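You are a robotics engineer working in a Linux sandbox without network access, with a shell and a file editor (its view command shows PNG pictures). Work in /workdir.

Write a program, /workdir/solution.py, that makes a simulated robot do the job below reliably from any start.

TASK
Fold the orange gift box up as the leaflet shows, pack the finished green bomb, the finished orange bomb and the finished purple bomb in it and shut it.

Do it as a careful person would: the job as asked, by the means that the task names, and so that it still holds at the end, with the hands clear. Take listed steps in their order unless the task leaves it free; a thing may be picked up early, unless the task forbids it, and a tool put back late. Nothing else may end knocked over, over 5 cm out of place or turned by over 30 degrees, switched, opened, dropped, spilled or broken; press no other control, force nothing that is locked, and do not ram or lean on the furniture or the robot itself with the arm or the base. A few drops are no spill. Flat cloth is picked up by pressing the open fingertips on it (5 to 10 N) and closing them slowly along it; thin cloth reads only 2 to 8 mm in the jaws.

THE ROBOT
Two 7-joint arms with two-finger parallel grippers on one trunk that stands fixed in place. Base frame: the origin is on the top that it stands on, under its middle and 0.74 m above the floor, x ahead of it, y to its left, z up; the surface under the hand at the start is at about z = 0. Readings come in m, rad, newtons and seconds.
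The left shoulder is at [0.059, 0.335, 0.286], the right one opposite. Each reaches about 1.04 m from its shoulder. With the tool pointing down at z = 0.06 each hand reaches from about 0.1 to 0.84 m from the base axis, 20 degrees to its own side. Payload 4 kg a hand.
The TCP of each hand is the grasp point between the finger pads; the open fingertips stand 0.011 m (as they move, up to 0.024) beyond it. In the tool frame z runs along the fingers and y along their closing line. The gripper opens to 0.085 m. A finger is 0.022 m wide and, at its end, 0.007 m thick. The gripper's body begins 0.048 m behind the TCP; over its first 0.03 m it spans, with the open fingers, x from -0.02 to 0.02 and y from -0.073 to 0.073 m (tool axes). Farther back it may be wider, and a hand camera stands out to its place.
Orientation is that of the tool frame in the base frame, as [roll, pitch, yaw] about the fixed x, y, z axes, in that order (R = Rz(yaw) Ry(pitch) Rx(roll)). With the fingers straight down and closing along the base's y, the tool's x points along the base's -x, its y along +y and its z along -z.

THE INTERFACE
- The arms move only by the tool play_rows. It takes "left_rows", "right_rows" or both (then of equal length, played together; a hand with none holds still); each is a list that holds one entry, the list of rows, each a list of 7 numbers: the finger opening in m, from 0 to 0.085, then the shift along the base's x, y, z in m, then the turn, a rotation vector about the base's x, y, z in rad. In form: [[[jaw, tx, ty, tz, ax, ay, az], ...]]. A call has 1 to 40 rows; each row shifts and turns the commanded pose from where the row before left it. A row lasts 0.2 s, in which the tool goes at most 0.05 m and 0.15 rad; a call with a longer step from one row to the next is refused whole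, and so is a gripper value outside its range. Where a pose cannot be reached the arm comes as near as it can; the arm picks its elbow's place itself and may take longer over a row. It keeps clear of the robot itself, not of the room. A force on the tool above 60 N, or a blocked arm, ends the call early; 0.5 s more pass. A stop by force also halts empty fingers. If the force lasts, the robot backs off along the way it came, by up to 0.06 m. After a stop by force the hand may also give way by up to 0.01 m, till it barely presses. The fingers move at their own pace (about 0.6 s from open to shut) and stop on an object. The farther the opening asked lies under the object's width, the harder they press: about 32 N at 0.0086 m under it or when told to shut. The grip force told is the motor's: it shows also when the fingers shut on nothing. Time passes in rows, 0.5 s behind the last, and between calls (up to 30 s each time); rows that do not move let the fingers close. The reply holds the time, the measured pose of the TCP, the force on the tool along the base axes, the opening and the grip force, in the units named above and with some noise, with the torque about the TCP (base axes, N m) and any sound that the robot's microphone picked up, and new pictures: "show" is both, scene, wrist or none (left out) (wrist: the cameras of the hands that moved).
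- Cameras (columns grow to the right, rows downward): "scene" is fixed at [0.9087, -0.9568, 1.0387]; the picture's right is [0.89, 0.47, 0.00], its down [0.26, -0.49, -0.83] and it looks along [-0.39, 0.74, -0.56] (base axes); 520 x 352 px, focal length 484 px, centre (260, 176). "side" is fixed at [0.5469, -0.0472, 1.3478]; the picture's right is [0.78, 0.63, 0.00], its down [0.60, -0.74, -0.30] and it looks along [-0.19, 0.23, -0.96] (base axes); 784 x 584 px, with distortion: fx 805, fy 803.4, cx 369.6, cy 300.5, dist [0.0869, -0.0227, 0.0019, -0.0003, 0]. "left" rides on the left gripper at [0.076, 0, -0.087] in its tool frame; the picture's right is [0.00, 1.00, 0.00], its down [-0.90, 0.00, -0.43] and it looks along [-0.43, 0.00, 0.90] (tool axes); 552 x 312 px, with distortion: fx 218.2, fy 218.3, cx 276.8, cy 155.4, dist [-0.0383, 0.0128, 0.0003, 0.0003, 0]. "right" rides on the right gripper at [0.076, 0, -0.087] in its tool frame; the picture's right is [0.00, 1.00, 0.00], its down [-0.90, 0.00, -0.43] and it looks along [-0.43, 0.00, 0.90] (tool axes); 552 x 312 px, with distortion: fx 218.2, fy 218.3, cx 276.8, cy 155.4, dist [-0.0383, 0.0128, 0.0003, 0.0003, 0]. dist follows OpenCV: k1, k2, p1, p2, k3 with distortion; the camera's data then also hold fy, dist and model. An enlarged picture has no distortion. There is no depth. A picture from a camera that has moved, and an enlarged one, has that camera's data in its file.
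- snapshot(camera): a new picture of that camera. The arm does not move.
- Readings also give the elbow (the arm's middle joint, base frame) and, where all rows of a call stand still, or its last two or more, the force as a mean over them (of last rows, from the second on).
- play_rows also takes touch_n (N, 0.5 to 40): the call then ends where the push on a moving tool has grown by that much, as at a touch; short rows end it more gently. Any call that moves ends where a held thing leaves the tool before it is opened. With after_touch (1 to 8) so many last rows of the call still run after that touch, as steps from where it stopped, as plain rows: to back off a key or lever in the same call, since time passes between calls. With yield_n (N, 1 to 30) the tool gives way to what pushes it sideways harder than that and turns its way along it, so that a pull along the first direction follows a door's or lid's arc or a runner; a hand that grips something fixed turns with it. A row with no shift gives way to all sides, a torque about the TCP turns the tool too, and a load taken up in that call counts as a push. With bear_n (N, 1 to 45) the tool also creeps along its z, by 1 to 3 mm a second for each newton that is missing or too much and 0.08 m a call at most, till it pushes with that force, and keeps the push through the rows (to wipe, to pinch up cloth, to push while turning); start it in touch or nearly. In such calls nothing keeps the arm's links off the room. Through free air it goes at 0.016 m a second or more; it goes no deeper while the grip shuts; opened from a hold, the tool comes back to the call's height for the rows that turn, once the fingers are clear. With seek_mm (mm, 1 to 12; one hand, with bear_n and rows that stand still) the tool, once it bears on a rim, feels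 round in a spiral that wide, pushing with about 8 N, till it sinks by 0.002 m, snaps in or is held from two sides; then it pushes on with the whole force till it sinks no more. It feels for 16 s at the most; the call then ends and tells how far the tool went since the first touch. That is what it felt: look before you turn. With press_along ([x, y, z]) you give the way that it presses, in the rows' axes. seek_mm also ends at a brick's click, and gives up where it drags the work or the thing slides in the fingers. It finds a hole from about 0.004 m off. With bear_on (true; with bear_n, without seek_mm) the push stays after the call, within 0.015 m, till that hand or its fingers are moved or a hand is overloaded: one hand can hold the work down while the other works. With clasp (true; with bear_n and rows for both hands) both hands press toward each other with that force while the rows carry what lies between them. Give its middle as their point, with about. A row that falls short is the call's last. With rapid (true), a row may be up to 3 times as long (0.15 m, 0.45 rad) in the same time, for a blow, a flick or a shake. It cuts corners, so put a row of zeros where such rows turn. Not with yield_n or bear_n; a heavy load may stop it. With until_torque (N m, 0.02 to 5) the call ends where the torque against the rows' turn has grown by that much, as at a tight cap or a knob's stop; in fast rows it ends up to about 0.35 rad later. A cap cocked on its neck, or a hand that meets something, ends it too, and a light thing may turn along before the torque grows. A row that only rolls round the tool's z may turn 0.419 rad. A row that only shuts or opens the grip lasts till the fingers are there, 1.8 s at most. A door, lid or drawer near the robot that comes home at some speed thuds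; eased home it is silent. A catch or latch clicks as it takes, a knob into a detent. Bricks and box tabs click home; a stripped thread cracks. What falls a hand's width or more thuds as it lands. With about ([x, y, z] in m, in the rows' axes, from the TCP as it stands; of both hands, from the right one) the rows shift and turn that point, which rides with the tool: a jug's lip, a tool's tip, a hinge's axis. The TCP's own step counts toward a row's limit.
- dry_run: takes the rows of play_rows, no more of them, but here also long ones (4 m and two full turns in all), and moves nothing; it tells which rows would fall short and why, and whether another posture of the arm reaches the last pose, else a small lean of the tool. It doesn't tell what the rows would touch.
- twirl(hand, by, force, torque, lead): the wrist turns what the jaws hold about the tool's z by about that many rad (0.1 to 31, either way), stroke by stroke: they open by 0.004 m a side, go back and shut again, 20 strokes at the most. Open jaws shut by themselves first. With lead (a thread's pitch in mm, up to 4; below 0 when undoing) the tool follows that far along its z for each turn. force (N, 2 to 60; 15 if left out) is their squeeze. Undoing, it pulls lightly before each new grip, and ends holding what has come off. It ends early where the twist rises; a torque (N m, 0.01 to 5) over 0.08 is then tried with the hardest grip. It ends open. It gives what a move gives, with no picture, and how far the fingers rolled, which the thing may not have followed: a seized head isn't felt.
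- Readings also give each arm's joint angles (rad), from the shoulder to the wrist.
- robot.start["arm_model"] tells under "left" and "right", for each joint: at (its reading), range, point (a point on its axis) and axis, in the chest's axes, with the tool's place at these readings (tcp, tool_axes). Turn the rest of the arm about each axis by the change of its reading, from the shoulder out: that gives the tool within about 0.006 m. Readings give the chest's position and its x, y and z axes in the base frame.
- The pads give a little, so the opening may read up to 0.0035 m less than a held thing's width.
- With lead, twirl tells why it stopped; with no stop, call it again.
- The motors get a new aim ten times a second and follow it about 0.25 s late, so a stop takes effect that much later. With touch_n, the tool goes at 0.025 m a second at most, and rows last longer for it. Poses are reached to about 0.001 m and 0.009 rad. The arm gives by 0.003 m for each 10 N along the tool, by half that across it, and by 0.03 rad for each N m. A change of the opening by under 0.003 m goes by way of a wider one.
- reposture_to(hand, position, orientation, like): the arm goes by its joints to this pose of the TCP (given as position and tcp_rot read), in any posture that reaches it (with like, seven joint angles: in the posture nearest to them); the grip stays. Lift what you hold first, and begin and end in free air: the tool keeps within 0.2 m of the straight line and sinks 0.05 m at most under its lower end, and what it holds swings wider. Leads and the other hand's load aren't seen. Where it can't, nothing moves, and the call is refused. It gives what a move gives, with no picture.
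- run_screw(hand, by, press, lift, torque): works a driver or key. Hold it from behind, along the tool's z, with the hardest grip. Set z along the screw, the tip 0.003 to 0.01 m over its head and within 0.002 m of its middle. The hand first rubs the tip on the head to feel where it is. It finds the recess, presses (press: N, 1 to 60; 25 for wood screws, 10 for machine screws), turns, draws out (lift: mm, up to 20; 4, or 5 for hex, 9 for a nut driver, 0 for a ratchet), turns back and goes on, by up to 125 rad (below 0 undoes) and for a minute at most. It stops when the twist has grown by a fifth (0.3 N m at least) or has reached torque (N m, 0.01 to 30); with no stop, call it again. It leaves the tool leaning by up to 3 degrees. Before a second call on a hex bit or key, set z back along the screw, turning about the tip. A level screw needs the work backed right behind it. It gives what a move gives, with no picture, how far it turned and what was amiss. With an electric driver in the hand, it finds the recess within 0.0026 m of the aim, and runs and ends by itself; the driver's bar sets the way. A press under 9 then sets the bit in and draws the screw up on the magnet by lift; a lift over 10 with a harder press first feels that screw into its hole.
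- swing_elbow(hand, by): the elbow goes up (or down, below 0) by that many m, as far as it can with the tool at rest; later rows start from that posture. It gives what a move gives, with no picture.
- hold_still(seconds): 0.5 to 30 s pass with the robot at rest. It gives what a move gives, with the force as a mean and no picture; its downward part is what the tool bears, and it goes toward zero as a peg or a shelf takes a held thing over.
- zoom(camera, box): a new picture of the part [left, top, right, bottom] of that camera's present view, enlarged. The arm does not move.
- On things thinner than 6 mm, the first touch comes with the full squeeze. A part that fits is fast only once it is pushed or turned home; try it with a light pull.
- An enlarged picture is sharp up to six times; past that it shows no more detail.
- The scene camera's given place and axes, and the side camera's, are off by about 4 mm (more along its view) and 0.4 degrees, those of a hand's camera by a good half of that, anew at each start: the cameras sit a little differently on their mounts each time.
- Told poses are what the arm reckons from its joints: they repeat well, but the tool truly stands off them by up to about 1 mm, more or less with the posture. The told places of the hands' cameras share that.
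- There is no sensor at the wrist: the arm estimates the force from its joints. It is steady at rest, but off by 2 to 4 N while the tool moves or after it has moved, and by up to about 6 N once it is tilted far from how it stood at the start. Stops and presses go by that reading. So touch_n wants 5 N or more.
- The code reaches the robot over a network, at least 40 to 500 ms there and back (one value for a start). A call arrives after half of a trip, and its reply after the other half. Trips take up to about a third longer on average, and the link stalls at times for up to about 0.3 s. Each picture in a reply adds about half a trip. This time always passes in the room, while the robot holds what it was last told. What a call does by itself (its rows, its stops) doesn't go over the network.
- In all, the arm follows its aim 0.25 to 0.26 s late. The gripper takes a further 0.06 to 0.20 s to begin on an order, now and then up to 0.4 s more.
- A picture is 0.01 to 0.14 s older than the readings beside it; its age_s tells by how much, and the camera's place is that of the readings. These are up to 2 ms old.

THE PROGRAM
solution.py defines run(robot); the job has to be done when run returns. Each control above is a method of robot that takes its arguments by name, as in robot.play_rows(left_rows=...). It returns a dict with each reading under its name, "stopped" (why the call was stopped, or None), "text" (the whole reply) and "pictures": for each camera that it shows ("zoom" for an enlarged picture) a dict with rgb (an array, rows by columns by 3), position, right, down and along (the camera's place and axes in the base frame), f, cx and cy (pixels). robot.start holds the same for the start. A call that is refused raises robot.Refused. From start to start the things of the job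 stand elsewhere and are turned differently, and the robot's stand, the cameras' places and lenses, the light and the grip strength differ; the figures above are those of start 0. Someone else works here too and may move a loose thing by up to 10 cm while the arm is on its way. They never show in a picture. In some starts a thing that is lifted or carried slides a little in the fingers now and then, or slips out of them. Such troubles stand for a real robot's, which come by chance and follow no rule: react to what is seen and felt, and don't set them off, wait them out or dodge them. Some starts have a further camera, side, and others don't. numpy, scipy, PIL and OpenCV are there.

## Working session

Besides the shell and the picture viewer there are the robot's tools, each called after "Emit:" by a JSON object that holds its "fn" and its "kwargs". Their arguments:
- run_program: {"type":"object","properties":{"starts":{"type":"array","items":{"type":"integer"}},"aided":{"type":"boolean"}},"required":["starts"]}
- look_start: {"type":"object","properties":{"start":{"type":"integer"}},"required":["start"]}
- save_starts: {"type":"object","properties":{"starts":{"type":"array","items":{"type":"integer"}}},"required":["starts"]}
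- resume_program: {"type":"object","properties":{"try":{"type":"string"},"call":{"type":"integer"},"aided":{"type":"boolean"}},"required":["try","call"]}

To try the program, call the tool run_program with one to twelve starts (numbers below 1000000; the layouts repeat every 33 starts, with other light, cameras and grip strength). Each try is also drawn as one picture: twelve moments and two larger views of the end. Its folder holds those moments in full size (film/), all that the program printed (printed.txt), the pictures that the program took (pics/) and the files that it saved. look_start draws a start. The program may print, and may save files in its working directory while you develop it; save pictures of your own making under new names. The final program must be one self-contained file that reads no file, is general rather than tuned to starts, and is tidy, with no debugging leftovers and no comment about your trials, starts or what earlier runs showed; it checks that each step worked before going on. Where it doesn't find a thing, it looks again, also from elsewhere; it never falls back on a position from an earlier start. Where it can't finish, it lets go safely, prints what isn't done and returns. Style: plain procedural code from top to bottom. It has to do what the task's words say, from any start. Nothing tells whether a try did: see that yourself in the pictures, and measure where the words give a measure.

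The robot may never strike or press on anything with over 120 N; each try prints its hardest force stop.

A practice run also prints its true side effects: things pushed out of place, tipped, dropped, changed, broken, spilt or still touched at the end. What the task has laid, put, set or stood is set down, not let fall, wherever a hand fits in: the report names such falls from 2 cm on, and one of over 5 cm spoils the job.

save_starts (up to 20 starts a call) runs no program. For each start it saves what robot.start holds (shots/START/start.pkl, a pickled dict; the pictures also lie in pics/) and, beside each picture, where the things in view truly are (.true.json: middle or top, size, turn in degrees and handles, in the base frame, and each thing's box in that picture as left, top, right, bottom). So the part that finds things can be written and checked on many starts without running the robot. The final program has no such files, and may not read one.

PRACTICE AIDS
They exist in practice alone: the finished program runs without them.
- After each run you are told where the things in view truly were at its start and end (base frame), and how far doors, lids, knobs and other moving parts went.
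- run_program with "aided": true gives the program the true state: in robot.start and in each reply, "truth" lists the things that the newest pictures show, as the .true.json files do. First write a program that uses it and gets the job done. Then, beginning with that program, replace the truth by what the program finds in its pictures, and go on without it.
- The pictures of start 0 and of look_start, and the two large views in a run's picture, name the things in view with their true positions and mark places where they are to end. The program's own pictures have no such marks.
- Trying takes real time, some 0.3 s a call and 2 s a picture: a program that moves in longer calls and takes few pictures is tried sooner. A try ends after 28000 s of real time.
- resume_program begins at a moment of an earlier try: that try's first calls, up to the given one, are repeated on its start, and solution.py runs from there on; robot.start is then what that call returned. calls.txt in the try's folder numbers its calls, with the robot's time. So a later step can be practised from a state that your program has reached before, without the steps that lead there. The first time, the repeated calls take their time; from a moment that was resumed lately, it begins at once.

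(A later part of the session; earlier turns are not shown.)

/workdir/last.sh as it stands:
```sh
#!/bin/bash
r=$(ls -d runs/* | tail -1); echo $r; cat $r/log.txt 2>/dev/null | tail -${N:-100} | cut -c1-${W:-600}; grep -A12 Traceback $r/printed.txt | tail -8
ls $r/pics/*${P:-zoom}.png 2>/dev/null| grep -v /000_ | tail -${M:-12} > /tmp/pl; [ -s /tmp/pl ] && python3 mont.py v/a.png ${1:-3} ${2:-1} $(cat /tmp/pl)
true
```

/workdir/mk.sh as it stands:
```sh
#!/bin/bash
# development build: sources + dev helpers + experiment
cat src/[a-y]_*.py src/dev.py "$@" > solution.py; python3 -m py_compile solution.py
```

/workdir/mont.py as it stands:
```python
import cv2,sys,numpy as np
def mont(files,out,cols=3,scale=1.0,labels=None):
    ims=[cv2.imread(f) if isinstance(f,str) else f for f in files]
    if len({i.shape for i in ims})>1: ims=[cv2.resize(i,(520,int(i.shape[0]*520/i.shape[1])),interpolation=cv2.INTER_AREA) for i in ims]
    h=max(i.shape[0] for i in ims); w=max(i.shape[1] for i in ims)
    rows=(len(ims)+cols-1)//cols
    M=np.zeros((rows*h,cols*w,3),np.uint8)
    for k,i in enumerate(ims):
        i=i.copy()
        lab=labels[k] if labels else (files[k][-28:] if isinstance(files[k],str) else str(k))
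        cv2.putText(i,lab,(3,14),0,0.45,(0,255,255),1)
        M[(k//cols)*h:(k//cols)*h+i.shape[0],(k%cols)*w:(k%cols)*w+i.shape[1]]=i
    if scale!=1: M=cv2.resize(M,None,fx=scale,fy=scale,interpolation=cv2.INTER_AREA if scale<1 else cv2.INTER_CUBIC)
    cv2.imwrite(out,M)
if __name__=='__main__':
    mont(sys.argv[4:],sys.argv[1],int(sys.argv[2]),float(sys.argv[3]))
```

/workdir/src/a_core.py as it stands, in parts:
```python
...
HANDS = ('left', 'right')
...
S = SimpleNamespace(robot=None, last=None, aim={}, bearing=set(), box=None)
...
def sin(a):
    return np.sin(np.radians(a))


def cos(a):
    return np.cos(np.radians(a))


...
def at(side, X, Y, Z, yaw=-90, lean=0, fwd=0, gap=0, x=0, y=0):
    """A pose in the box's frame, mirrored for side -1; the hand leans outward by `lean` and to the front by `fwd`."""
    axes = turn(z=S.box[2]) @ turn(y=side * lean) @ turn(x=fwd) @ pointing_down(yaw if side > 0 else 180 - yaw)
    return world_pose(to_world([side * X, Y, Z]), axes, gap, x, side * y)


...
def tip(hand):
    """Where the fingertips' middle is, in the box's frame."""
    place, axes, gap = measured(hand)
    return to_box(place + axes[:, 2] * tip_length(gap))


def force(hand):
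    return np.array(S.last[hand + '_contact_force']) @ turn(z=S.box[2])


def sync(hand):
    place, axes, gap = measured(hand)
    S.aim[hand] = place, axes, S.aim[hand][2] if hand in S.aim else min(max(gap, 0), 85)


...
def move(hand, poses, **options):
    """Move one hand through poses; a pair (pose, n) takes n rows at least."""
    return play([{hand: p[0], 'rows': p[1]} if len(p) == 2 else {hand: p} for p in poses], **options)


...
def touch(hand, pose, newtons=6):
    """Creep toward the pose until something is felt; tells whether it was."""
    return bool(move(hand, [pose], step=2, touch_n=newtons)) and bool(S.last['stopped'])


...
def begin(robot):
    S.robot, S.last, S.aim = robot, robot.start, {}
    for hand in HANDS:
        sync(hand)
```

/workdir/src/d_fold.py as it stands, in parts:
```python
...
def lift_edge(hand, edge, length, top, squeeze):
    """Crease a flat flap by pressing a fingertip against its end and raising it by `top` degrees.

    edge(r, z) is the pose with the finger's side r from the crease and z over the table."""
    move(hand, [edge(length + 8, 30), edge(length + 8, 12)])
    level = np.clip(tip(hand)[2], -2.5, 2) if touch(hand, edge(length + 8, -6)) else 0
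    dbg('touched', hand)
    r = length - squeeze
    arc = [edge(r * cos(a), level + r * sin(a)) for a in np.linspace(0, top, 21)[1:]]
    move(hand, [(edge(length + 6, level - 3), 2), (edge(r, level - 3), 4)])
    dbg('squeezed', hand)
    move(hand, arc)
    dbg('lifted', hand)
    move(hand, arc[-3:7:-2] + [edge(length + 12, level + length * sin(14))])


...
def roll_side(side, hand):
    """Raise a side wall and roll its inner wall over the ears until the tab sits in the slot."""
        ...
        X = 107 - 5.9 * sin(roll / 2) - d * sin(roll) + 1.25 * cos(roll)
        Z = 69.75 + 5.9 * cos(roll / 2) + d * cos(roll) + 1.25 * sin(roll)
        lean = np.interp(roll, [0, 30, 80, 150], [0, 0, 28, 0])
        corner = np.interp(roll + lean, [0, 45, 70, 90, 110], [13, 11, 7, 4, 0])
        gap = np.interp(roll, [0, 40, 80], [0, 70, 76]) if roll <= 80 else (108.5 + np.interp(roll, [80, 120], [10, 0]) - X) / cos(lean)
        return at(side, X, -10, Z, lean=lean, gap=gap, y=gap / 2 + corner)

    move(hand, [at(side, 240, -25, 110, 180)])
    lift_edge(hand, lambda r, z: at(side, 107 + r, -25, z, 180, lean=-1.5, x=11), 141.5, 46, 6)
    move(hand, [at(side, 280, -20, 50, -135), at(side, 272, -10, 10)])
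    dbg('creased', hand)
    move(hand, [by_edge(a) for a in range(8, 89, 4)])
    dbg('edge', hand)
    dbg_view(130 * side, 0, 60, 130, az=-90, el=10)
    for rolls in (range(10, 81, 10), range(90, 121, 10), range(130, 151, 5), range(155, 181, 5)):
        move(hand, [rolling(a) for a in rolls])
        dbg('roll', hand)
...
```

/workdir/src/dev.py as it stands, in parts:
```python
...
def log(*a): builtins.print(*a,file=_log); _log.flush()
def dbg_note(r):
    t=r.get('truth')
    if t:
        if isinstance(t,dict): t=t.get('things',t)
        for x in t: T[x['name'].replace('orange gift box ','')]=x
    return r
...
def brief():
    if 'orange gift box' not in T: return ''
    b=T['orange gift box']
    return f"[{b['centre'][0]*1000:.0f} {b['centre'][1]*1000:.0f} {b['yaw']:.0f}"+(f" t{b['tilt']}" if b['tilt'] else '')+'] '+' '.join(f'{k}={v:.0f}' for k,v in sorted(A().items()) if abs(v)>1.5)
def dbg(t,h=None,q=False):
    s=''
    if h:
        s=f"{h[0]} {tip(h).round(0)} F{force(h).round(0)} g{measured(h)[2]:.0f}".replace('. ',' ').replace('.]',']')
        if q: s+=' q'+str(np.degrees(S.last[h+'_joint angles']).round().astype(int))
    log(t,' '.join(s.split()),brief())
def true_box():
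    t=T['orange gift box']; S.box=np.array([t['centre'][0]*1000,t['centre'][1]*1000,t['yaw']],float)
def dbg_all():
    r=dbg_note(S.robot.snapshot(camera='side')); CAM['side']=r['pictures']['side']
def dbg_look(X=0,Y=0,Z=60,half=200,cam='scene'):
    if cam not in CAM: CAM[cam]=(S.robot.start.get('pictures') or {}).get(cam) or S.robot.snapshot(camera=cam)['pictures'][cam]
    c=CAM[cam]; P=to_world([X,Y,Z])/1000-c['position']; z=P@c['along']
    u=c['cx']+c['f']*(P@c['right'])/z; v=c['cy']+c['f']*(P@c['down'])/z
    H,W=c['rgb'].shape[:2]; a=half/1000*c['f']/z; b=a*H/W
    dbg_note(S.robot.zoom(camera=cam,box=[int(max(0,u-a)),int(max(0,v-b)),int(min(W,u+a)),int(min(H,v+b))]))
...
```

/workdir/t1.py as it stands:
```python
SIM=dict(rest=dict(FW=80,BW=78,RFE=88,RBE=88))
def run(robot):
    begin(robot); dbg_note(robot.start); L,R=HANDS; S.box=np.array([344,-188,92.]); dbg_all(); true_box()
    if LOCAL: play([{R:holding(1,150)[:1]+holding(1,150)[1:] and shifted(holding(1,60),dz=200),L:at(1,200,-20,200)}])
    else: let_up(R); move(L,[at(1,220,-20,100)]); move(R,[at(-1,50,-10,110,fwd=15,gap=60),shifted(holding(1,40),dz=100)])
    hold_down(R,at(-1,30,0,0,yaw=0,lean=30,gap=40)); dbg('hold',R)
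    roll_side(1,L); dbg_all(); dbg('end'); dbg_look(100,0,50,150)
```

```bash
cd /workdir && ./mk.sh t1.py && cat loc.py && cat sim.py
```

```text
"""usage: python3 loc.py exp.py  - runs an experiment on the local replica; exp may define SIM=dict(...)"""
import sys,glob,time,sim,numpy as np,cv2
from mont import mont
def load(exp):
    G={}; exec(''.join(open(f).read() for f in sorted(glob.glob('src/[a-y]_*.py'))+['src/dev.py',exp]),G); G['LOCAL']=True
    S=G['S']; ims=[]; labs=[]; G['IMS']=ims,labs; lab=['']
    def log(*a):
        if G.get('QUIET'): return
        c=S.robot.contacts(); lab[0]=str(a[0]); print(*a,'|',c) if not G.get('NOCON') else print(*a)
    def look(X=0,Y=0,Z=60,half=200,cam=None,az=-60,el=25):
        if not G.get('QUIET'): ims.append(S.robot.draw(G['to_world']([X,Y,Z]),half,S.box[2]+az,el)); labs.append(lab[0])
    G.update(log=log,dbg_look=look,dbg_view=look,dbg_all=lambda:None,dbg_save=lambda n:S.robot.save(n)); return G
if __name__=='__main__':
    G=load(sys.argv[1]); t=time.time()
    try:
        if 'local' in G: G['local'](sim)
        else: G['run'](sim.Robot(**G.get('SIM',{})))
    finally:
        ims,labs=G['IMS']; print('sim %.0fs real %.0fs'%(G['S'].robot.d.time,time.time()-t))
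        if ims: mont(ims,'v/b.png',min(5,len(ims)),1,labs)
"""Local replica: box blank + two floating 2F-85 hands, with the robot's play_rows interface."""
import mujoco, numpy as np, cv2, pickle
from scipy.spatial.transform import Rotation as Rot
from scipy.spatial import ConvexHull
meshes={}
def f(v,k=1e-3): return ' '.join(f'{x*k:.6g}' for x in np.ravel(v))
def mesh(name,pts,extra=''):
    meshes[name]=np.array(pts,float); return f'<geom name="{name}" type="mesh" mesh="{name}" {extra}/>'
def box(name,lo,hi,extra=''):
    lo,hi=np.array(lo,float),np.array(hi,float)
    return f'<geom name="{name}" type="box" pos="{f((lo+hi)/2)}" size="{f(abs(hi-lo)/2)}" {extra}/>'
CARD='class="card"'; HINGES={}
def panel(name,org,par,axis,L,shape,kids=''):
    o=np.array([*org,0.]); HINGES[name]=.4*L/208
    if len(shape)==2: g=box(name,np.array([*shape[0],-1.25])-o,np.array([*shape[1],1.25])-o,CARD)
    else: g=mesh(name,[np.array([*p,z])-o for p in shape for z in(-1.25,1.25)],CARD)
    return f'<body name="{name}" pos="{f(o-[*par,0])}"><joint name="{name}" axis="{f(axis,1)}" stiffness="{HINGES[name]}" damping=".004" armature="2e-5"/>{g}{kids}</body>'
def blank():
    b=''
    def ears(t,n): return ''.join(panel(c+n+'E',(s*104,t*51),(0,t*51),(0,-s,0),63,[(s*x,t*y) for x,y in((104,54),(151.5,54),(151.5,102),(130,117),(104,117))]) for s,c in((1,'R'),(-1,'L')))
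    b+=panel('FW',(0,-51),(0,0),(-1,0,0),208,[(-104,-119),(104,-51)],ears(-1,'F'))
    w=''.join(panel(c+'LW',(s*96.3,119.2),(0,119.2),(0,-s,0),91,[(s*x,y) for x,y in((96.3,123),(104,123),(128,129),(148,146),(158,165),(158,193),(99,214),(96.3,214))]) for s,c in((1,'R'),(-1,'L')))
    tk=panel('TF',(0,218.1),(0,119.2),(1,0,0),188,[(s*x,y) for s in(1,-1) for x,y in((94,218.1),(94,260),(87.5,275.5),(72,282))])
    b+=panel('BW',(0,51),(0,0),(1,0,0),208,[(-104,51),(104,119.2)],ears(1,'B')+panel('L',(0,119.2),(0,51),(1,0,0),197,[(-98.5,119.2),(98.5,218.1)],w+tk))
    for s,c in((1,'R'),(-1,'L')):
        i=panel(c+'IW',(s*181.4,0),(s*175.5,0),(0,-s,0),98,[(s*181.4,49),(s*181.4,-49),(s*248.5,46),(s*248.5,-46)])
        b+=panel(c+'OW',(s*107,0),(0,0),(0,-s,0),105,[(s*107,-52.5),(s*175.5,52.5)],panel(c+'WT',(s*175.5,0),(s*107,0),(0,-s,0),105,[(s*175.5,-52.5),(s*181.4,52.5)],i))
    return box('base',(-107,-51,-1.25),(107,51,1.25),CARD)+b
def hand(h):
    Z=138.5; H='class="hand"'; o=''; eq=''
    def prism(n,yz,org,w,e=H): return mesh(n,[(x,s*(y-org[0]),z-org[1]) for y,z in yz for x in(-w,w)],e)
    for s,c in((1,'+'),(-1,'-')):
        n=h+c; J=f'axis="{s} 0 0" damping=".05" armature=".003"'
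        fo=(50.2,104.9)
        o+=f'<body pos="{f((0,s*13.2,60.9-Z))}"><joint name="{n}a" range="-5 {np.degrees(th(0))}" solreflimit=".004 1" solimplimit=".99 .999 .001" {J}/>'+prism(n+'link',[(9,65),(17,57),(54,101),(46,109)],(13.2,60.9),19.5)
        o+=f'<body pos="{f((0,s*37,44))}"><joint name="{n}b" {J}/>'+box(n+'pad',(-11,s*(42.7-fo[0]),111.9-fo[1]),(11,s*(49.7-fo[0]),149.4-fo[1]),'class="hand" friction="1"')
        o+=prism(n+'fol',[(49.7,143),(55.5,142),(57,122),(70.7,107),(73,98),(68,93),(47,100),(49.7,112)],fo,10.5)+'</body></body>'
        o+=f'<body pos="{f((0,s*30.6,54.9-Z))}"><joint name="{n}c" {J}/>'+prism(n+'drv',[(26,49),(26,61),(68,57),(66,44)],(30.6,54.9),12)+prism(n+'cpl',[(56,51),(68,48),(73,100),(63,100)],(30.6,54.9),9)+'</body>'
        eq+=f'<joint joint1="{n}b" joint2="{n}a" polycoef="0 -1 0 0 0" solref=".004 1" solimp=".99 .999 .001"/><joint joint1="{n}c" joint2="{n}a" solref=".004 1" solimp=".99 .999 .001"/>'
    eq+=f'<joint joint1="{h}-a" joint2="{h}+a" solref=".004 1" solimp=".99 .999 .001"/>'
    a=lambda v:24-v
    o+=box(h+'palm',(-20,-38,a(115)),(20,38,a(72+16)),H)+mesh(h+'body',[(39*np.cos(t),39*np.sin(t),z) for t in np.arange(10)*.6283 for z in(a(110),a(340))],H)
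    o+=box(h+'cube',(-55,-17,a(145)),(-20,17,a(105)),H)+box(h+'cam',(62,-15,a(140)),(98,15,a(103)),H)+box(h+'vis',(38,-48,a(195)),(75,48,a(150)),H)
    j=''.join(f'<joint name="{h}{k}" type="slide" axis="{ax}" stiffness="2600" damping="90"/>' for k,ax in zip('xyz',('1 0 0','0 1 0','0 0 1')))
    return f'<body name="{h}" gravcomp="1"><inertial pos="0 0 0" mass="1" diaginertia=".005 .005 .005"/>{j}<joint name="{h}r" type="ball" stiffness="33" damping="1"/>{o}</body>',eq
def build(mu):
    hl,el=hand('l'); hr,er=hand('r'); b=blank()
    bombs=''.join(f'<body name="bomb{i}" pos="{-1-i*.1} 0 .026"><freejoint/><geom name="bomb{i}" type="cylinder" size=".028 .026" mass=".06" contype="8" conaffinity="15"/></body>' for i in range(3))
    xml=f'''<mujoco><option timestep=".002" integrator="implicitfast" cone="elliptic" impratio="10" noslip_iterations="3"><flag multiccd="enable"/></option>
<default><geom solref=".005 1" solimp=".95 .99 .0005"/><default class="card"><geom density="220" friction="{mu}" contype="1" conaffinity="15"/></default><default class="hand"><geom density="30" friction=".9" contype="2" conaffinity="13"/></default></default>
<asset>{''.join(f'<mesh name="{n}" vertex="{f(v)}"/>' for n,v in meshes.items())}</asset>
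<worldbody><geom name="table" type="plane" size="2 2 .1" friction="{mu}" contype="4" conaffinity="11"/><body name="base" pos="0 0 .00125"><freejoint/>{b}</body>{hl}{hr}{bombs}</worldbody><equality>{el}{er}</equality>
<actuator><position name="l" joint="l+a" kp="12" kv=".2" forcerange="-3.6 3.6"/><position name="r" joint="r+a" kp="12" kv=".2" forcerange="-3.6 3.6"/></actuator></mujoco>'''
    return mujoco.MjModel.from_xml_string(xml)
def th(g): return np.arcsin(37/57.49)-np.arcsin((g*500-5.7)/57.49)
def gp(t): return (57.49*np.sin(np.arcsin(37/57.49)-t)+5.7)/500
NAMES=dict(FW='front wall',BW='back wall',L='lid',TF='tuck flap',**{c+k:n+' '+v for c,n in(('R','right'),('L','left')) for k,v in dict(FE='front ear',BE='back ear',LW='lid wing',OW='outer wall',WT='wall top',IW='inner wall').items()})
class Robot:
    class Refused(Exception): pass
    def __init__(s,box=(344,-185.5,91),rest=None,mu=.5,state=None,gain=.55):
        s.m=m=build(mu); s.d=d=mujoco.MjData(m); s.gain=gain; s.seen={}; s.frames=[]; s.bear={}
        d.qpos[:2]=np.array(box[:2])/1000; d.qpos[3:7]=Rot.from_euler('z',box[2],degrees=True).as_quat(scalar_first=True)
        s.adr=np.array([m.joint(n).qposadr[0] for n in HINGES]); n=len(s.adr); s.anchor=np.zeros(n); s.dirn=np.zeros(n); s.fast=np.zeros(n); s.slow=np.zeros(n); s.latched=set(); s.peak=np.full(n,.175); s.jid=[m.joint(k).id for k in HINGES]; s.k=np.array(list(HINGES.values()))
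        for k,v in (rest or {}).items():
            i=list(HINGES).index(k); s.fast[i]=d.qpos[s.adr[i]]=np.radians(v); s.dirn[i]=np.sign(v); s.peak[i]=abs(s.fast[i])/.58+.175
            if k[1:]=='IW' and v==90: s.latched.add(k[0])
        m.qpos_spring[s.adr]=s.fast
        s.aim={h:[np.array([.35,y,.35]),Rot.from_matrix([[1,0,0],[0,-1,0],[0,0,-1]]),0.] for h,y in(('l',.3),('r',-.5))}
        for h in 'lr':
            s.drive(h,*s.aim[h]); a=m.joint(h+'x').qposadr[0]; d.qpos[a:a+7]=m.qpos_spring[a:a+7]
        if state: s.load(state)
        s.advance(.3); s.start=s.reply(); s.start['pictures']={}
    def save(s,n): pickle.dump((s.d.qpos,s.m.qpos_spring,s.anchor,s.dirn,s.fast,s.slow,s.aim,s.bear,s.latched,s.peak),open(f'/tmp/st_{n}.pkl','wb'))
    def load(s,n):
        s.d.qpos[:],s.m.qpos_spring[:],s.anchor,s.dirn,s.fast,s.slow,s.aim,s.bear,s.latched,s.peak=pickle.load(open(f'/tmp/st_{n}.pkl','rb'))
        for h in 'lr': s.drive(h,*s.aim[h])
    def drive(s,h,p,R,g):
        a=s.m.joint(h+'x').qposadr[0]; s.m.qpos_spring[a:a+3]=p; s.m.qpos_spring[a+3:a+7]=R.as_quat(scalar_first=True); s.d.ctrl['lr'.index(h)]=th(g)+(.3 if g<.0003 else 0)
    def pose(s,h):
        a=s.m.joint(h+'x').qposadr[0]; q=s.d.qpos; return q[a:a+3].copy(),Rot.from_quat(q[a+3:a+7],scalar_first=True)
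    def force(s,h):
        a=s.m.joint(h+'x').qposadr[0]; v=s.m.joint(h+'x').dofadr[0]; return 2600*(s.d.qpos[a:a+3]-s.m.qpos_spring[a:a+3])+90*s.d.qvel[v:v+3]
    def advance(s,t):
        m,d=s.m,s.d
        for _ in range(round(t/.02)):
            mujoco.mj_step(m,d,10); q=d.qpos[s.adr]; r=s.fast+s.slow; e=q-r; y=np.radians(10)
            rev=(e*s.dirn<-np.radians(8))|((s.dirn==0)&(abs(e)>y)); s.anchor[rev]=r[rev]; s.fast[rev]=r[rev]; s.slow[rev]=0; s.dirn[rev]=np.sign(e[rev])
            over=np.maximum((q-s.anchor)*s.dirn-y,0); s.fast=s.anchor+s.dirn*np.maximum((s.fast-s.anchor)*s.dirn,s.gain*over)
            s.slow+=s.dirn*np.maximum(s.anchor*s.dirn+(s.gain+.11)*over-(s.fast+s.slow)*s.dirn,0)*.02/12
            m.qpos_spring[s.adr]=s.fast+s.slow; s.peak=np.maximum(s.peak,abs(q)); m.jnt_stiffness[s.jid]=s.k*np.maximum(.95,.6/(.45*s.peak+.55*y))
            for c in 'RL':
                i=[list(HINGES).index(c+k) for k in('OW','WT','IW')]
                if c not in s.latched and abs(np.degrees(q[i].sum())-270)<4 and abs(np.degrees(q[i[0]])-90)<6: s.latched.add(c)
                if c in s.latched: m.qpos_spring[s.adr[i]]=np.pi/2; m.jnt_stiffness[[m.joint(c+k).id for k in('OW','WT','IW')]]=3
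        F=np.zeros(6); now={}
        for i in range(d.ncon):
            a,b=sorted(m.geom(g).name for g in d.contact[i].geom)
            if 'table' in(a,b) and a[0] not in 'lr': continue
            mujoco.mj_contactForce(m,d,i,F); now[a+':'+b]=now.get(a+':'+b,0)+F[0]
        for k,v in now.items(): s.seen[k]=max(s.seen.get(k,0),v)
    def contacts(s):
        o=' '.join(f'{k}={v:.0f}' for k,v in s.seen.items() if v>.5); s.seen={}; return o
    def reply(s,stopped=None):
        r=dict(stopped=stopped,text='',clock=s.d.time); d=s.d
        for h in('left','right'):
            p,R=s.pose(h[0]); r.update({h+'_position':p,h+'_tcp_rot':R.as_euler('xyz'),h+'_contact_force':s.force(h[0]),h+'_finger_gap':max(0,gp(d.joint(h[0]+'+a').qpos[0])),h+'_joint angles':[0]*7,h+'_grip_force':d.actuator(h[0]).force[0]/.114})
        M=d.body('base').xmat.reshape(3,3)
        r['truth']=[dict(name='orange gift box',centre=d.qpos[:3].copy(),yaw=np.degrees(np.arctan2(M[1,0],M[0,0])),tilt=int(np.degrees(np.arccos(min(1,M[2,2])))))]+[dict(name=NAMES[n],now=np.degrees(d.qpos[a])) for n,a in zip(HINGES,s.adr)]
        return r
    def play_rows(s,left_rows=None,right_rows=None,touch_n=None,bear_n=None,bear_on=False,press_along=None,**kw):
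        rows={h:r[0] for h,r in(('l',left_rows),('r',right_rows)) if r}; F0={h:s.force(h) for h in rows}; stop=None
        for h in 'lr':
            if h in rows: s.bear.pop(h,None)
            elif h not in s.bear: s.aim[h][:2]=s.pose(h); s.drive(h,*s.aim[h])
        for i in range(len(next(iter(rows.values())))):
            for k in range(10):
                for h in rows:
                    r=rows[h][i]; a=s.aim[h]; assert np.linalg.norm(r[1:4])<=.0501 and np.linalg.norm(r[4:])<=.1501
                    a[0]=a[0]+np.array(r[1:4])/10; a[1]=Rot.from_rotvec(np.array(r[4:])/10)*a[1]; a[2]+=np.clip((r[0]-a[2])/(10-k),-.0028,.0028)
                    if bear_n: u=np.array(press_along,float); a[0]=a[0]+u*np.clip(bear_n+s.force(h)@u,-20,20)*2e-5
                    s.drive(h,*a)
                s.advance(.02)
                for h in rows:
                    if np.linalg.norm(s.force(h))>60: stop='the force passed its limit'
                    if touch_n and np.linalg.norm(s.force(h)-F0[h])>touch_n: stop='force changed by'
                if stop: break
            if stop: break
        if stop:
            for h in rows: s.aim[h][:2]=s.pose(h); s.drive(h,*s.aim[h])
        else:
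            for h in rows: s.aim[h][2]=rows[h][-1][0]; s.drive(h,*s.aim[h])
        if bear_on: s.bear.update({h:1 for h in rows})
        s.advance(.5); return s.reply(stop)
    def hold_still(s,seconds): s.advance(seconds); return s.reply()
    def draw(s,centre,half,az,el,size=300):
        m,d=s.m,s.d; az,el=np.radians([az,el]); v=np.array([np.cos(az)*np.cos(el),np.sin(az)*np.cos(el),np.sin(el)]); r=np.array([-np.sin(az),np.cos(az),0]); u=np.cross(v,r)
        B=np.array([r,-u,v]); im=np.full((size,size,3),235,np.uint8); zb=np.full((size,size),-9e9); k=size/2/half; gy,gx=np.mgrid[:size,:size]
        for g in range(1,m.ngeom):
            z=m.geom_size[g]; n=m.geom(g).name
            if m.geom_type[g]==7: i=m.geom_dataid[g]; P=m.mesh_vert[m.mesh_vertadr[i]:][:m.mesh_vertnum[i]]
            elif m.geom_type[g]==5: P=np.array([(z[0]*np.cos(t),z[0]*np.sin(t),e*z[1]) for t in np.arange(12)*.5236 for e in(1,-1)])
            else: P=np.array([(a,b,c) for a in(1,-1) for b in(1,-1) for c in(1,-1)])*z
            Q=((P@d.geom_xmat[g].reshape(3,3).T+d.geom_xpos[g])*1000-centre)@B.T*k+[size/2,size/2,0]
            col=np.array((200,120,90) if n[0]=='l' else (90,170,90) if n[0]=='r' else (160,60,160) if 'bomb' in n else (40,130,240) if n[-1] not in 'E' and n[1:]!='LW' else (40,200,240)); H=ConvexHull(Q)
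            for t,e in zip(H.simplices,H.equations):
                if e[2]<.02: continue
                M=cv2.fillConvexPoly(np.zeros((size,size),np.uint8),(Q[t,:2]*16).astype(np.int32),1,shift=4)>0
                zz=np.minimum(-(e[0]*gx[M]+e[1]*gy[M]+e[3])/e[2],Q[t,2].max()); ok=zz>zb[M]; yy,xx=gy[M][ok],gx[M][ok]; zb[yy,xx]=zz[ok]; im[yy,xx]=col*(.65+.35*(e[:3]@[.3,-.6,.74]))
        im[(abs(np.diff(zb,axis=0,append=-9e9))>6*k)|(abs(np.diff(zb,axis=1,append=-9e9))>6*k)]=30
        return im
```

Emit:
{"fn": "resume_program", "kwargs": {"try": "020_start7", "call": 50, "aided": true}}

```text
start 7: the program ran to its end; ended at 189 s after 25 calls; force stops 0; side effects: giftbox is still touched; picture: runs/021_start7/film.png
truly, at the start (base frame, m): orange gift box middle [0.344, -0.185, 0.001], turned 91.0 degrees; finished green bomb middle [0.198, 0.213, 0.038], turned -178.0 degrees; orange gift box inside top [0.34, -0.185, 0.003], turned 91.0 degrees; finished orange bomb middle [0.185, 0.124, 0.038], turned 160.0 degrees; finished purple bomb middle [0.173, 0.035, 0.038], turned 177.0 degrees; orange gift box front wall middle [0.429, -0.184, 0.001], turned to 0.0 degrees (shut 90.0, open 0.0); orange gift box left front ear middle [0.429, -0.311, 0.001], turned to -0.0 degrees (shut 90.0, open 0.0); orange gift box left outer wall middle [0.346, -0.327, 0.001], turned to -0.0 degrees (shut 90.0, open 0.0); orange gift box back wall middle [0.258, -0.187, 0.001], turned to -0.0 degrees (shut 90.0, open 0.0); orange gift box right front ear middle [0.426, -0.057, 0.001], turned to -0.0 degrees (shut 90.0, open 0.0); orange gift box left wall top middle [0.346, -0.364, 0.001], turned to -0.0 degrees (shut 90.0, open 0.0); orange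 gift box left back ear middle [0.262, -0.313, 0.001], turned to 0.0 degrees (shut 90.0, open 0.0); orange gift box right outer wall middle [0.342, -0.044, 0.001], turned to -0.0 degrees (shut 90.0, open 0.0); orange gift box right inner wall middle [0.341, 0.029, 0.001], turned to -0.0 degrees (shut 90.0, open 0.0); orange gift box left inner wall middle [0.347, -0.4, 0.001], turned to -0.0 degrees (shut 90.0, open 0.0); orange gift box right wall top middle [0.341, -0.007, 0.001], turned to -0.0 degrees (shut 90.0, open 0.0)
truly, at the end (base frame, m): orange gift box middle [0.344, -0.187, 0.001], turned 92.0 degrees; finished green bomb middle [0.198, 0.213, 0.038], turned -178.0 degrees; orange gift box inside top [0.34, -0.188, 0.003], turned 92.0 degrees; finished orange bomb middle [0.185, 0.124, 0.038], turned 160.0 degrees; finished purple bomb middle [0.173, 0.035, 0.038], turned 177.0 degrees; orange gift box front wall middle [0.402, -0.186, 0.035], turned to 79.1 degrees (shut 90.0, open 0.0); orange gift box back wall middle [0.285, -0.189, 0.035], turned to 77.9 degrees (shut 90.0, open 0.0); orange gift box right lid wing middle [0.266, -0.067, 0.117], turned to 1.2 degrees (shut 90.0, open 0.0); orange gift box right front ear middle [0.376, -0.082, 0.038], turned to 89.9 degrees (shut 90.0, open 0.0); orange gift box left outer wall middle [0.348, -0.329, 0.001], turned to 0.2 degrees (shut 90.0, open 0.0); orange gift box right back ear middle [0.305, -0.084, 0.038], turned to 88.7 degrees (shut 90.0, open 0.0); orange gift box left front ear middle [0.411, -0.312, 0.032], turned to -15.9 degrees (shut 90.0, open 0.0); orange gift box left back ear middle [0.284, -0.315, 0.032], turned to -14.8 degrees (shut 90.0, open 0.0); orange gift box lid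 middle [0.269, -0.19, 0.117], turned to 0.9 degrees (shut 90.0, open 0.0); orange gift box right outer wall middle [0.34, -0.046, 0.002], turned to 0.6 degrees (shut 90.0, open 0.0); orange gift box left wall top middle [0.349, -0.366, 0.001], turned to -1.1 degrees (shut 90.0, open 0.0)
truly, parts that move: orange gift box front wall turns from 90 (shut) to 0 (open) degrees: 0 at the start, 0 to 152.3 on the way, 79.1 at the end; orange gift box left front ear turns from 90 (shut) to 0 (open) degrees: -0 at the start, -35.5 to -0 on the way, -15.9 at the end; orange gift box left outer wall turns from 90 (shut) to 0 (open) degrees: -0 at the start, -0.2 to 0.7 on the way, 0.2 at the end; orange gift box back wall turns from 90 (shut) to 0 (open) degrees: -0 at the start, -0 to 151.2 on the way, 77.9 at the end; orange gift box right front ear turns from 90 (shut) to 0 (open) degrees: -0 at the start, -35.5 to 157.1 on the way, 89.9 at the end; orange gift box left wall top turns from 90 (shut) to 0 (open) degrees: -0 at the start, -1.9 to -0 on the way, -1.1 at the end; orange gift box left back ear turns from 90 (shut) to 0 (open) degrees: 0 at the start, -32.1 to 0.3 on the way, -14.8 at the end; orange gift box right outer wall turns from 90 (shut) to 0 (open) degrees: -0 at the start, -0 to 0.6 on the way, 0.6 at the end
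```

```bash
cd /workdir && ./last.sh; cat runs/021_start7/calls.txt | tail -26 | cut -c1-200
```

```text
runs/021_start7
hold r [-30 -0 7] F[-3 0 34] g43 [344 -188 92] BW=78 FW=80 LBE=-15 LFE=-16 RBE=89 RFE=90 TF=-2
touched l [267 -26 1] F[1 1 5] g0 [344 -188 92] BW=78 FW=79 LBE=-15 LFE=-16 RBE=89 RFE=90 TF=-2
squeezed l [259 -26 1] F[10 -1 12] g0 [344 -188 92] BW=78 FW=79 LBE=-15 LFE=-16 RBE=89 RFE=90 TF=-2
lifted l [212 -25 99] F[1 2 3] g0 [344 -188 92] BW=78 FW=79 LBE=-15 LFE=-16 RBE=89 RFE=90 RIW=-2 TF=-2
creased l [272 -10 10] F[2 2 2] g0 [344 -188 92] BW=78 FW=79 LBE=-15 LFE=-16 RBE=89 RFE=90 RIW=-2 TF=-2
edge l [124 -10 114] F[ 1 -0 1] g0 [344 -188 92] BW=78 FW=79 LBE=-15 LFE=-16 RBE=89 RFE=90 RIW=-2 TF=-2
roll l [ 93 -10 67] F[ 0 -1 3] g79 [344 -188 92] BW=78 FW=79 LBE=-15 LFE=-16 RBE=89 RFE=90 RIW=-2 TF=-2
roll l [ 84 -10 45] F[1 2 3] g50 [344 -188 92] BW=78 FW=79 LBE=-15 LFE=-16 RBE=89 RFE=90 RIW=-2 TF=-2
roll l [ 92 -10 29] F[ 0 -0 2] g32 [344 -188 92] BW=78 FW=79 LBE=-15 LFE=-16 RBE=89 RFE=90 RIW=-2 TF=-2
roll l [104 -10 20] F[-1 0 4] g9 [344 -187 92] BW=78 FW=79 LBE=-15 LFE=-16 RBE=89 RFE=90 RIW=-2 TF=-2
pinch l [104 -10 19] F[-2 2 2] g2 [344 -187 92] BW=78 FW=79 LBE=-15 LFE=-16 RBE=89 RFE=90 RIW=-2 TF=-2
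[]
off l [104 -9 110] F[1 1 1] g26 [344 -187 92] BW=78 FW=79 LBE=-15 LFE=-16 RBE=89 RFE=90 RIW=-2 TF=-2
end  [344 -187 92] BW=78 FW=79 LBE=-15 LFE=-16 RBE=89 RFE=90 RIW=-2 TF=-2
50 142.3 s zoom
51 142.3 s snapshot
52 143.6 s play_rows
53 144.3 s play_rows
54 146.7 s play_rows
55 150.8 s play_rows
56 151.8 s play_rows
57 153.6 s play_rows
58 155.3 s play_rows
59 158.3 s play_rows
60 159.7 s play_rows
61 161.7 s play_rows
62 163.4 s play_rows
63 168.0 s play_rows
64 169.8 s play_rows
65 172.7 s play_rows
66 177.5 s play_rows
67 180.2 s play_rows
68 181.5 s play_rows
69 183.1 s play_rows
70 184.8 s play_rows
71 186.8 s play_rows
72 188.9 s play_rows
73 188.9 s snapshot
74 189.0 s snapshot
75 189.1 s zoom
```

View /workdir/runs/021_start7/film.png

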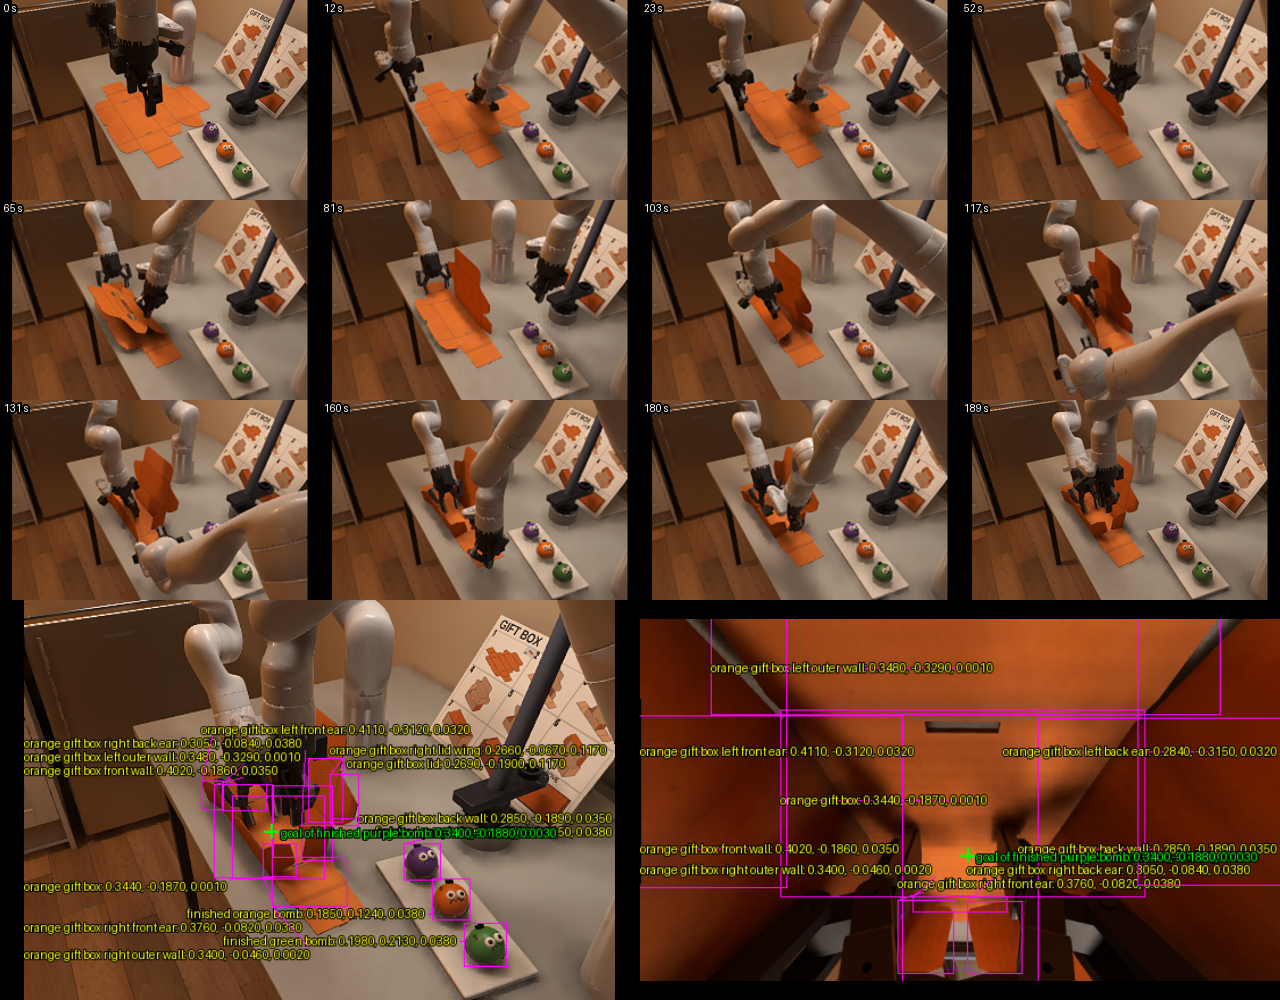

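```bash
cd /workdir && cat > t3.py <<'E'
def run(robot):
    begin(robot); dbg_note(robot.start); L,R=HANDS; S.box=np.array([344,-188,92.]); dbg_all(); true_box()
    edge=lambda r, z: at(1, 107 + r, -25, z, 180, lean=-1.5, x=11); length=141.5
    sync(L)
    move(L,[edge(length+8,12)]); touch(L,edge(length+8,-6)); level=tip(L)[2]; dbg('touched',L); log(level, tip(L))
    dbg_look(240,-10,10,50)
    move(L,[(edge(length+6,level-1.5),2)]); dbg('a',L)
    for s in (-2,1,4,7):
        move(L,[(edge(length-s,level-1.5),2)]); log(s,tip(L),force(L))
    dbg_look(240,-10,10,50)
    r=length-7
    for z in (0,1,2,4,8,14,24):
        move(L,[(edge(np.sqrt(r*r-z*z),level+z),2)]); log(z,tip(L),force(L),brief())
    dbg_look(240,-10,10,50)
E
./mk.sh t3.py
```

```text
(no output)
```

Emit:
{"fn": "resume_program", "kwargs": {"try": "021_start7", "call": 60, "aided": true}}

```text
start 7: the program ran to its end; ended at 174 s after 19 calls; force stops 0; side effects: giftbox is still touched; giftbox right inner is still touched; picture: runs/022_start7/film.png
truly, at the start (base frame, m): orange gift box middle [0.344, -0.185, 0.001], turned 91.0 degrees; finished green bomb middle [0.198, 0.213, 0.038], turned -178.0 degrees; orange gift box inside top [0.34, -0.185, 0.003], turned 91.0 degrees; finished orange bomb middle [0.185, 0.124, 0.038], turned 160.0 degrees; finished purple bomb middle [0.173, 0.035, 0.038], turned 177.0 degrees; orange gift box front wall middle [0.429, -0.184, 0.001], turned to 0.0 degrees (shut 90.0, open 0.0); orange gift box left front ear middle [0.429, -0.311, 0.001], turned to -0.0 degrees (shut 90.0, open 0.0); orange gift box left outer wall middle [0.346, -0.327, 0.001], turned to -0.0 degrees (shut 90.0, open 0.0); orange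 gift box back wall middle [0.258, -0.187, 0.001], turned to -0.0 degrees (shut 90.0, open 0.0); orange gift box right front ear middle [0.426, -0.057, 0.001], turned to -0.0 degrees (shut 90.0, open 0.0); orange gift box left wall top middle [0.346, -0.364, 0.001], turned to -0.0 degrees (shut 90.0, open 0.0); orange gift box left back ear middle [0.262, -0.313, 0.001], turned to 0.0 degrees (shut 90.0, open 0.0); orange gift box right outer wall middle [0.342, -0.044, 0.001], turned to -0.0 degrees (shut 90.0, open 0.0); orange gift box right inner wall middle [0.341, 0.029, 0.001], turned to -0.0 degrees (shut 90.0, open 0.0); orange gift box left inner wall middle [0.347, -0.4, 0.001], turned to -0.0 degrees (shut 90.0, open 0.0); orange gift box right wall top middle [0.341, -0.007, 0.001], turned to -0.0 degrees (shut 90.0, open 0.0)
truly, at the end (base frame, m): orange gift box middle [0.344, -0.188, 0.001], turned 92.0 degrees; finished green bomb middle [0.198, 0.213, 0.038], turned -178.0 degrees; orange gift box inside top [0.34, -0.188, 0.003], turned 92.0 degrees; finished orange bomb middle [0.185, 0.124, 0.038], turned 160.0 degrees; finished purple bomb middle [0.173, 0.035, 0.038], turned 177.0 degrees; orange gift box right inner wall middle [0.338, 0.025, 0.013], turned to 9.9 degrees (shut 90.0, open 0.0); orange gift box front wall middle [0.402, -0.186, 0.035], turned to 79.1 degrees (shut 90.0, open 0.0); orange gift box back wall middle [0.285, -0.189, 0.035], turned to 77.9 degrees (shut 90.0, open 0.0); orange gift box right wall top middle [0.339, -0.009, 0.002], turned to 9.6 degrees (shut 90.0, open 0.0); orange gift box left outer wall middle [0.348, -0.329, 0.001], turned to 0.2 degrees (shut 90.0, open 0.0); orange gift box left front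 ear middle [0.411, -0.312, 0.032], turned to -15.9 degrees (shut 90.0, open 0.0); orange gift box left back ear middle [0.284, -0.316, 0.032], turned to -14.8 degrees (shut 90.0, open 0.0); orange gift box right outer wall middle [0.34, -0.046, 0.001], turned to -0.0 degrees (shut 90.0, open 0.0); orange gift box lid middle [0.269, -0.19, 0.117], turned to 0.9 degrees (shut 90.0, open 0.0); orange gift box left wall top middle [0.349, -0.366, 0.001], turned to -1.2 degrees (shut 90.0, open 0.0); orange gift box left lid wing middle [0.272, -0.313, 0.117], turned to 0.4 degrees (shut 90.0, open 0.0)
truly, parts that move: orange gift box front wall turns from 90 (shut) to 0 (open) degrees: 0 at the start, 0 to 81.7 on the way, 79.1 at the end; orange gift box left front ear turns from 90 (shut) to 0 (open) degrees: -0 at the start, -15.9 to -0 on the way, -15.9 at the end; orange gift box left outer wall turns from 90 (shut) to 0 (open) degrees: -0 at the start, -0 to 0.2 on the way, 0.2 at the end; orange gift box back wall turns from 90 (shut) to 0 (open) degrees: -0 at the start, -0 to 77.9 on the way, 77.9 at the end; orange gift box right front ear turns from 90 (shut) to 0 (open) degrees: -0 at the start, -0 to 90.3 on the way, 90.2 at the end; orange gift box left wall top turns from 90 (shut) to 0 (open) degrees: -0 at the start, -1.2 to -0 on the way, -1.2 at the end; orange gift box left back ear turns from 90 (shut) to 0 (open) degrees: 0 at the start, -14.8 to 0 on the way, -14.8 at the end; orange gift box right outer wall turns from 90 (shut) to 0 (open) degrees: -0 at the start, -0 to -0 on the way, -0 at the end
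```

```bash
cd /workdir && ./last.sh
```

```text
runs/022_start7
touched l [267 -25 1] F[0 2 2] g0 [344 -188 92] BW=78 FW=79 LBE=-15 LFE=-16
0.7094378119679873 [266.8 -25.4   0.7]
a l [266 -25 1] F[1 0 5] g0 [344 -188 92] BW=78 FW=79 LBE=-15 LFE=-16
-2 [262.  -24.3   0.5] [2.  0.1 5.7]
1 [259.7 -24.7   0.6] [3.3 1.9 5.4]
4 [258.6 -24.8   0.6] [5.6 2.7 6.4]
7 [258.5 -24.8   0.7] [9.8 0.6 7.7]
0 [258.4 -24.8   0.7] [9.8 0.4 5.4] [344 -188 92] BW=78 FW=79 LBE=-15 LFE=-16
1 [258.5 -24.7   0.7] [9.7 0.2 3.5] [344 -188 92] BW=78 FW=79 LBE=-15 LFE=-16
2 [258.4 -24.8   1.4] [ 9.4 -0.   1.7] [344 -188 92] BW=78 FW=79 LBE=-15 LFE=-16
4 [258.5 -24.8   3. ] [ 8.5 -0.7  3. ] [344 -188 92] BW=78 FW=79 LBE=-15 LFE=-16
8 [258.1 -24.7   7.1] [ 7.7 -0.5  2.8] [344 -188 92] BW=78 FW=79 LBE=-15 LFE=-16 RIW=3 RWT=3
14 [257.4 -24.6  13.7] [6.7 0.4 2. ] [344 -188 92] BW=78 FW=79 LBE=-15 LFE=-16 RIW=6 RWT=5
24 [254.7 -24.7  23.9] [4.9 1.  2.7] [344 -188 92] BW=78 FW=79 LBE=-15 LFE=-16 RIW=10 RWT=10
```

```bash
cd /workdir && python3 - <<'E'
s=open('src/d_fold.py').read()
s=s.replace("""    arc = [edge(r * cos(a), level + r * sin(a)) for a in np.linspace(0, top, 21)[1:]]
    move(hand, [(edge(length + 6, level - 3), 2), (edge(r, level - 3), 4)])
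    dbg('squeezed', hand)
    move(hand, arc)
""","""    arc = [edge(r * cos(a), level + r * sin(a)) for a in np.linspace(0, top, 21)[2:]]
    move(hand, [(edge(length + 6, level - 1.5), 2), (edge(r, level - 1.5), 5), (edge(r, level + 1.5), 4), (edge(r, level + 4), 2)])
    dbg('squeezed', hand)
    move(hand, arc)
""").replace("141.5, 46, 6)","141.5, 46, 7)")
open('src/d_fold.py','w').write(s)
E
cat > t3.py <<'E'
def dbg_view(X=0,Y=0,Z=60,half=200,**k): dbg_look(X,Y,Z,half)
def run(robot):
    begin(robot); dbg_note(robot.start); L,R=HANDS; S.box=np.array([344,-188,92.]); dbg_all(); true_box()
    roll_side(1,L); dbg_all(); dbg('end'); dbg_look(100,0,50,150)
E
./mk.sh t3.py
```

```text
(no output)
```

Emit:
{"fn": "resume_program", "kwargs": {"try": "021_start7", "call": 60, "aided": true}}

```text
start 7: the program ran to its end; ended at 194 s after 23 calls; force stops 0; side effects: giftbox is still touched; picture: runs/023_start7/film.png
truly, at the start (base frame, m): orange gift box middle [0.344, -0.185, 0.001], turned 91.0 degrees; finished green bomb middle [0.198, 0.213, 0.038], turned -178.0 degrees; orange gift box inside top [0.34, -0.185, 0.003], turned 91.0 degrees; finished orange bomb middle [0.185, 0.124, 0.038], turned 160.0 degrees; finished purple bomb middle [0.173, 0.035, 0.038], turned 177.0 degrees; orange gift box front wall middle [0.429, -0.184, 0.001], turned to 0.0 degrees (shut 90.0, open 0.0); orange gift box left front ear middle [0.429, -0.311, 0.001], turned to -0.0 degrees (shut 90.0, open 0.0); orange gift box left outer wall middle [0.346, -0.327, 0.001], turned to -0.0 degrees (shut 90.0, open 0.0); orange gift box back wall middle [0.258, -0.187, 0.001], turned to -0.0 degrees (shut 90.0, open 0.0); orange gift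 box right front ear middle [0.426, -0.057, 0.001], turned to -0.0 degrees (shut 90.0, open 0.0); orange gift box left wall top middle [0.346, -0.364, 0.001], turned to -0.0 degrees (shut 90.0, open 0.0); orange gift box left back ear middle [0.262, -0.313, 0.001], turned to 0.0 degrees (shut 90.0, open 0.0); orange gift box right outer wall middle [0.342, -0.044, 0.001], turned to -0.0 degrees (shut 90.0, open 0.0); orange gift box right inner wall middle [0.341, 0.029, 0.001], turned to -0.0 degrees (shut 90.0, open 0.0); orange gift box left inner wall middle [0.347, -0.4, 0.001], turned to -0.0 degrees (shut 90.0, open 0.0); orange gift box right wall top middle [0.341, -0.007, 0.001], turned to -0.0 degrees (shut 90.0, open 0.0)
truly, at the end (base frame, m): orange gift box middle [0.344, -0.187, 0.001], turned 92.0 degrees; finished green bomb middle [0.198, 0.213, 0.038], turned -178.0 degrees; orange gift box inside top [0.34, -0.188, 0.003], turned 92.0 degrees; finished orange bomb middle [0.185, 0.124, 0.038], turned 160.0 degrees; finished purple bomb middle [0.173, 0.035, 0.038], turned 177.0 degrees; orange gift box front wall middle [0.402, -0.186, 0.035], turned to 79.2 degrees (shut 90.0, open 0.0); orange gift box back wall middle [0.286, -0.189, 0.035], turned to 77.9 degrees (shut 90.0, open 0.0); orange gift box right lid wing middle [0.266, -0.067, 0.117], turned to 1.2 degrees (shut 90.0, open 0.0); orange gift box right front ear middle [0.376, -0.082, 0.038], turned to 89.1 degrees (shut 90.0, open 0.0); orange gift box left outer wall middle [0.348, -0.329, 0.001], turned to 0.2 degrees (shut 90.0, open 0.0); orange gift box right back ear middle [0.305, -0.084, 0.038], turned to 88.7 degrees (shut 90.0, open 0.0); orange gift box left front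 ear middle [0.411, -0.312, 0.032], turned to -15.9 degrees (shut 90.0, open 0.0); orange gift box left back ear middle [0.284, -0.315, 0.032], turned to -14.8 degrees (shut 90.0, open 0.0); orange gift box lid middle [0.269, -0.19, 0.117], turned to 0.9 degrees (shut 90.0, open 0.0); orange gift box right outer wall middle [0.34, -0.046, 0.002], turned to 0.7 degrees (shut 90.0, open 0.0); orange gift box left wall top middle [0.349, -0.366, 0.001], turned to -1.1 degrees (shut 90.0, open 0.0)
truly, parts that move: orange gift box front wall turns from 90 (shut) to 0 (open) degrees: 0 at the start, 0 to 79.2 on the way, 79.2 at the end; orange gift box left front ear turns from 90 (shut) to 0 (open) degrees: -0 at the start, -15.9 to -0 on the way, -15.9 at the end; orange gift box left outer wall turns from 90 (shut) to 0 (open) degrees: -0 at the start, -0 to 0.2 on the way, 0.2 at the end; orange gift box back wall turns from 90 (shut) to 0 (open) degrees: -0 at the start, -0 to 77.9 on the way, 77.9 at the end; orange gift box right front ear turns from 90 (shut) to 0 (open) degrees: -0 at the start, -0 to 90.2 on the way, 89.1 at the end; orange gift box left wall top turns from 90 (shut) to 0 (open) degrees: -0 at the start, -1.2 to -0 on the way, -1.1 at the end; orange gift box left back ear turns from 90 (shut) to 0 (open) degrees: 0 at the start, -14.8 to 0 on the way, -14.8 at the end; orange gift box right outer wall turns from 90 (shut) to 0 (open) degrees: -0 at the start, -0 to 0.7 on the way, 0.7 at the end
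```

```bash
cd /workdir && ./last.sh 3 0.8
```

```text
runs/023_start7
touched l [266 -25 1] F[0 1 4] g0 [344 -188 92] BW=78 FW=79 LBE=-15 LFE=-16 RFE=90
squeezed l [259 -25 4] F[ 8 -1 2] g0 [344 -188 92] BW=78 FW=79 LBE=-15 LFE=-16 RFE=90
lifted l [212 -25 98] F[0 1 2] g0 [344 -188 92] BW=78 FW=79 LBE=-15 LFE=-16 RFE=90 RIW=-2
creased l [273 -10 9] F[-0 1 1] g0 [344 -188 92] BW=78 FW=79 LBE=-15 LFE=-16 RFE=90 RIW=-2
edge l [126 -9 115] F[2 2 3] g0 [344 -188 92] BW=78 FW=79 LBE=-15 LFE=-16 RBE=89 RFE=90 RIW=-2
roll l [ 94 -10 67] F[ 2 -1 3] g79 [344 -188 92] BW=78 FW=79 LBE=-15 LFE=-16 RBE=89 RFE=90 RIW=-2
roll l [85 -9 45] F[1 3 4] g50 [344 -188 92] BW=78 FW=79 LBE=-15 LFE=-16 RBE=89 RFE=90 RIW=-2
roll l [ 94 -11 29] F[1 1 4] g32 [344 -188 92] BW=78 FW=79 LBE=-15 LFE=-16 RBE=89 RFE=90 RIW=-2
roll l [105 -10 19] F[-0 1 2] g9 [344 -188 92] BW=78 FW=79 LBE=-15 LFE=-16 RBE=89 RFE=90 RIW=-2
pinch l [104 -9 19] F[-1 -0 6] g3 [344 -187 92] BW=78 FW=79 LBE=-15 LFE=-16 RBE=89 RFE=89 RIW=-2
[]
off l [105 -10 110] F[-0 2 2] g26 [344 -187 92] BW=78 FW=79 LBE=-15 LFE=-16 RBE=89 RFE=89 RIW=-2
end  [344 -187 92] BW=78 FW=79 LBE=-15 LFE=-16 RBE=89 RFE=89 RIW=-2
```

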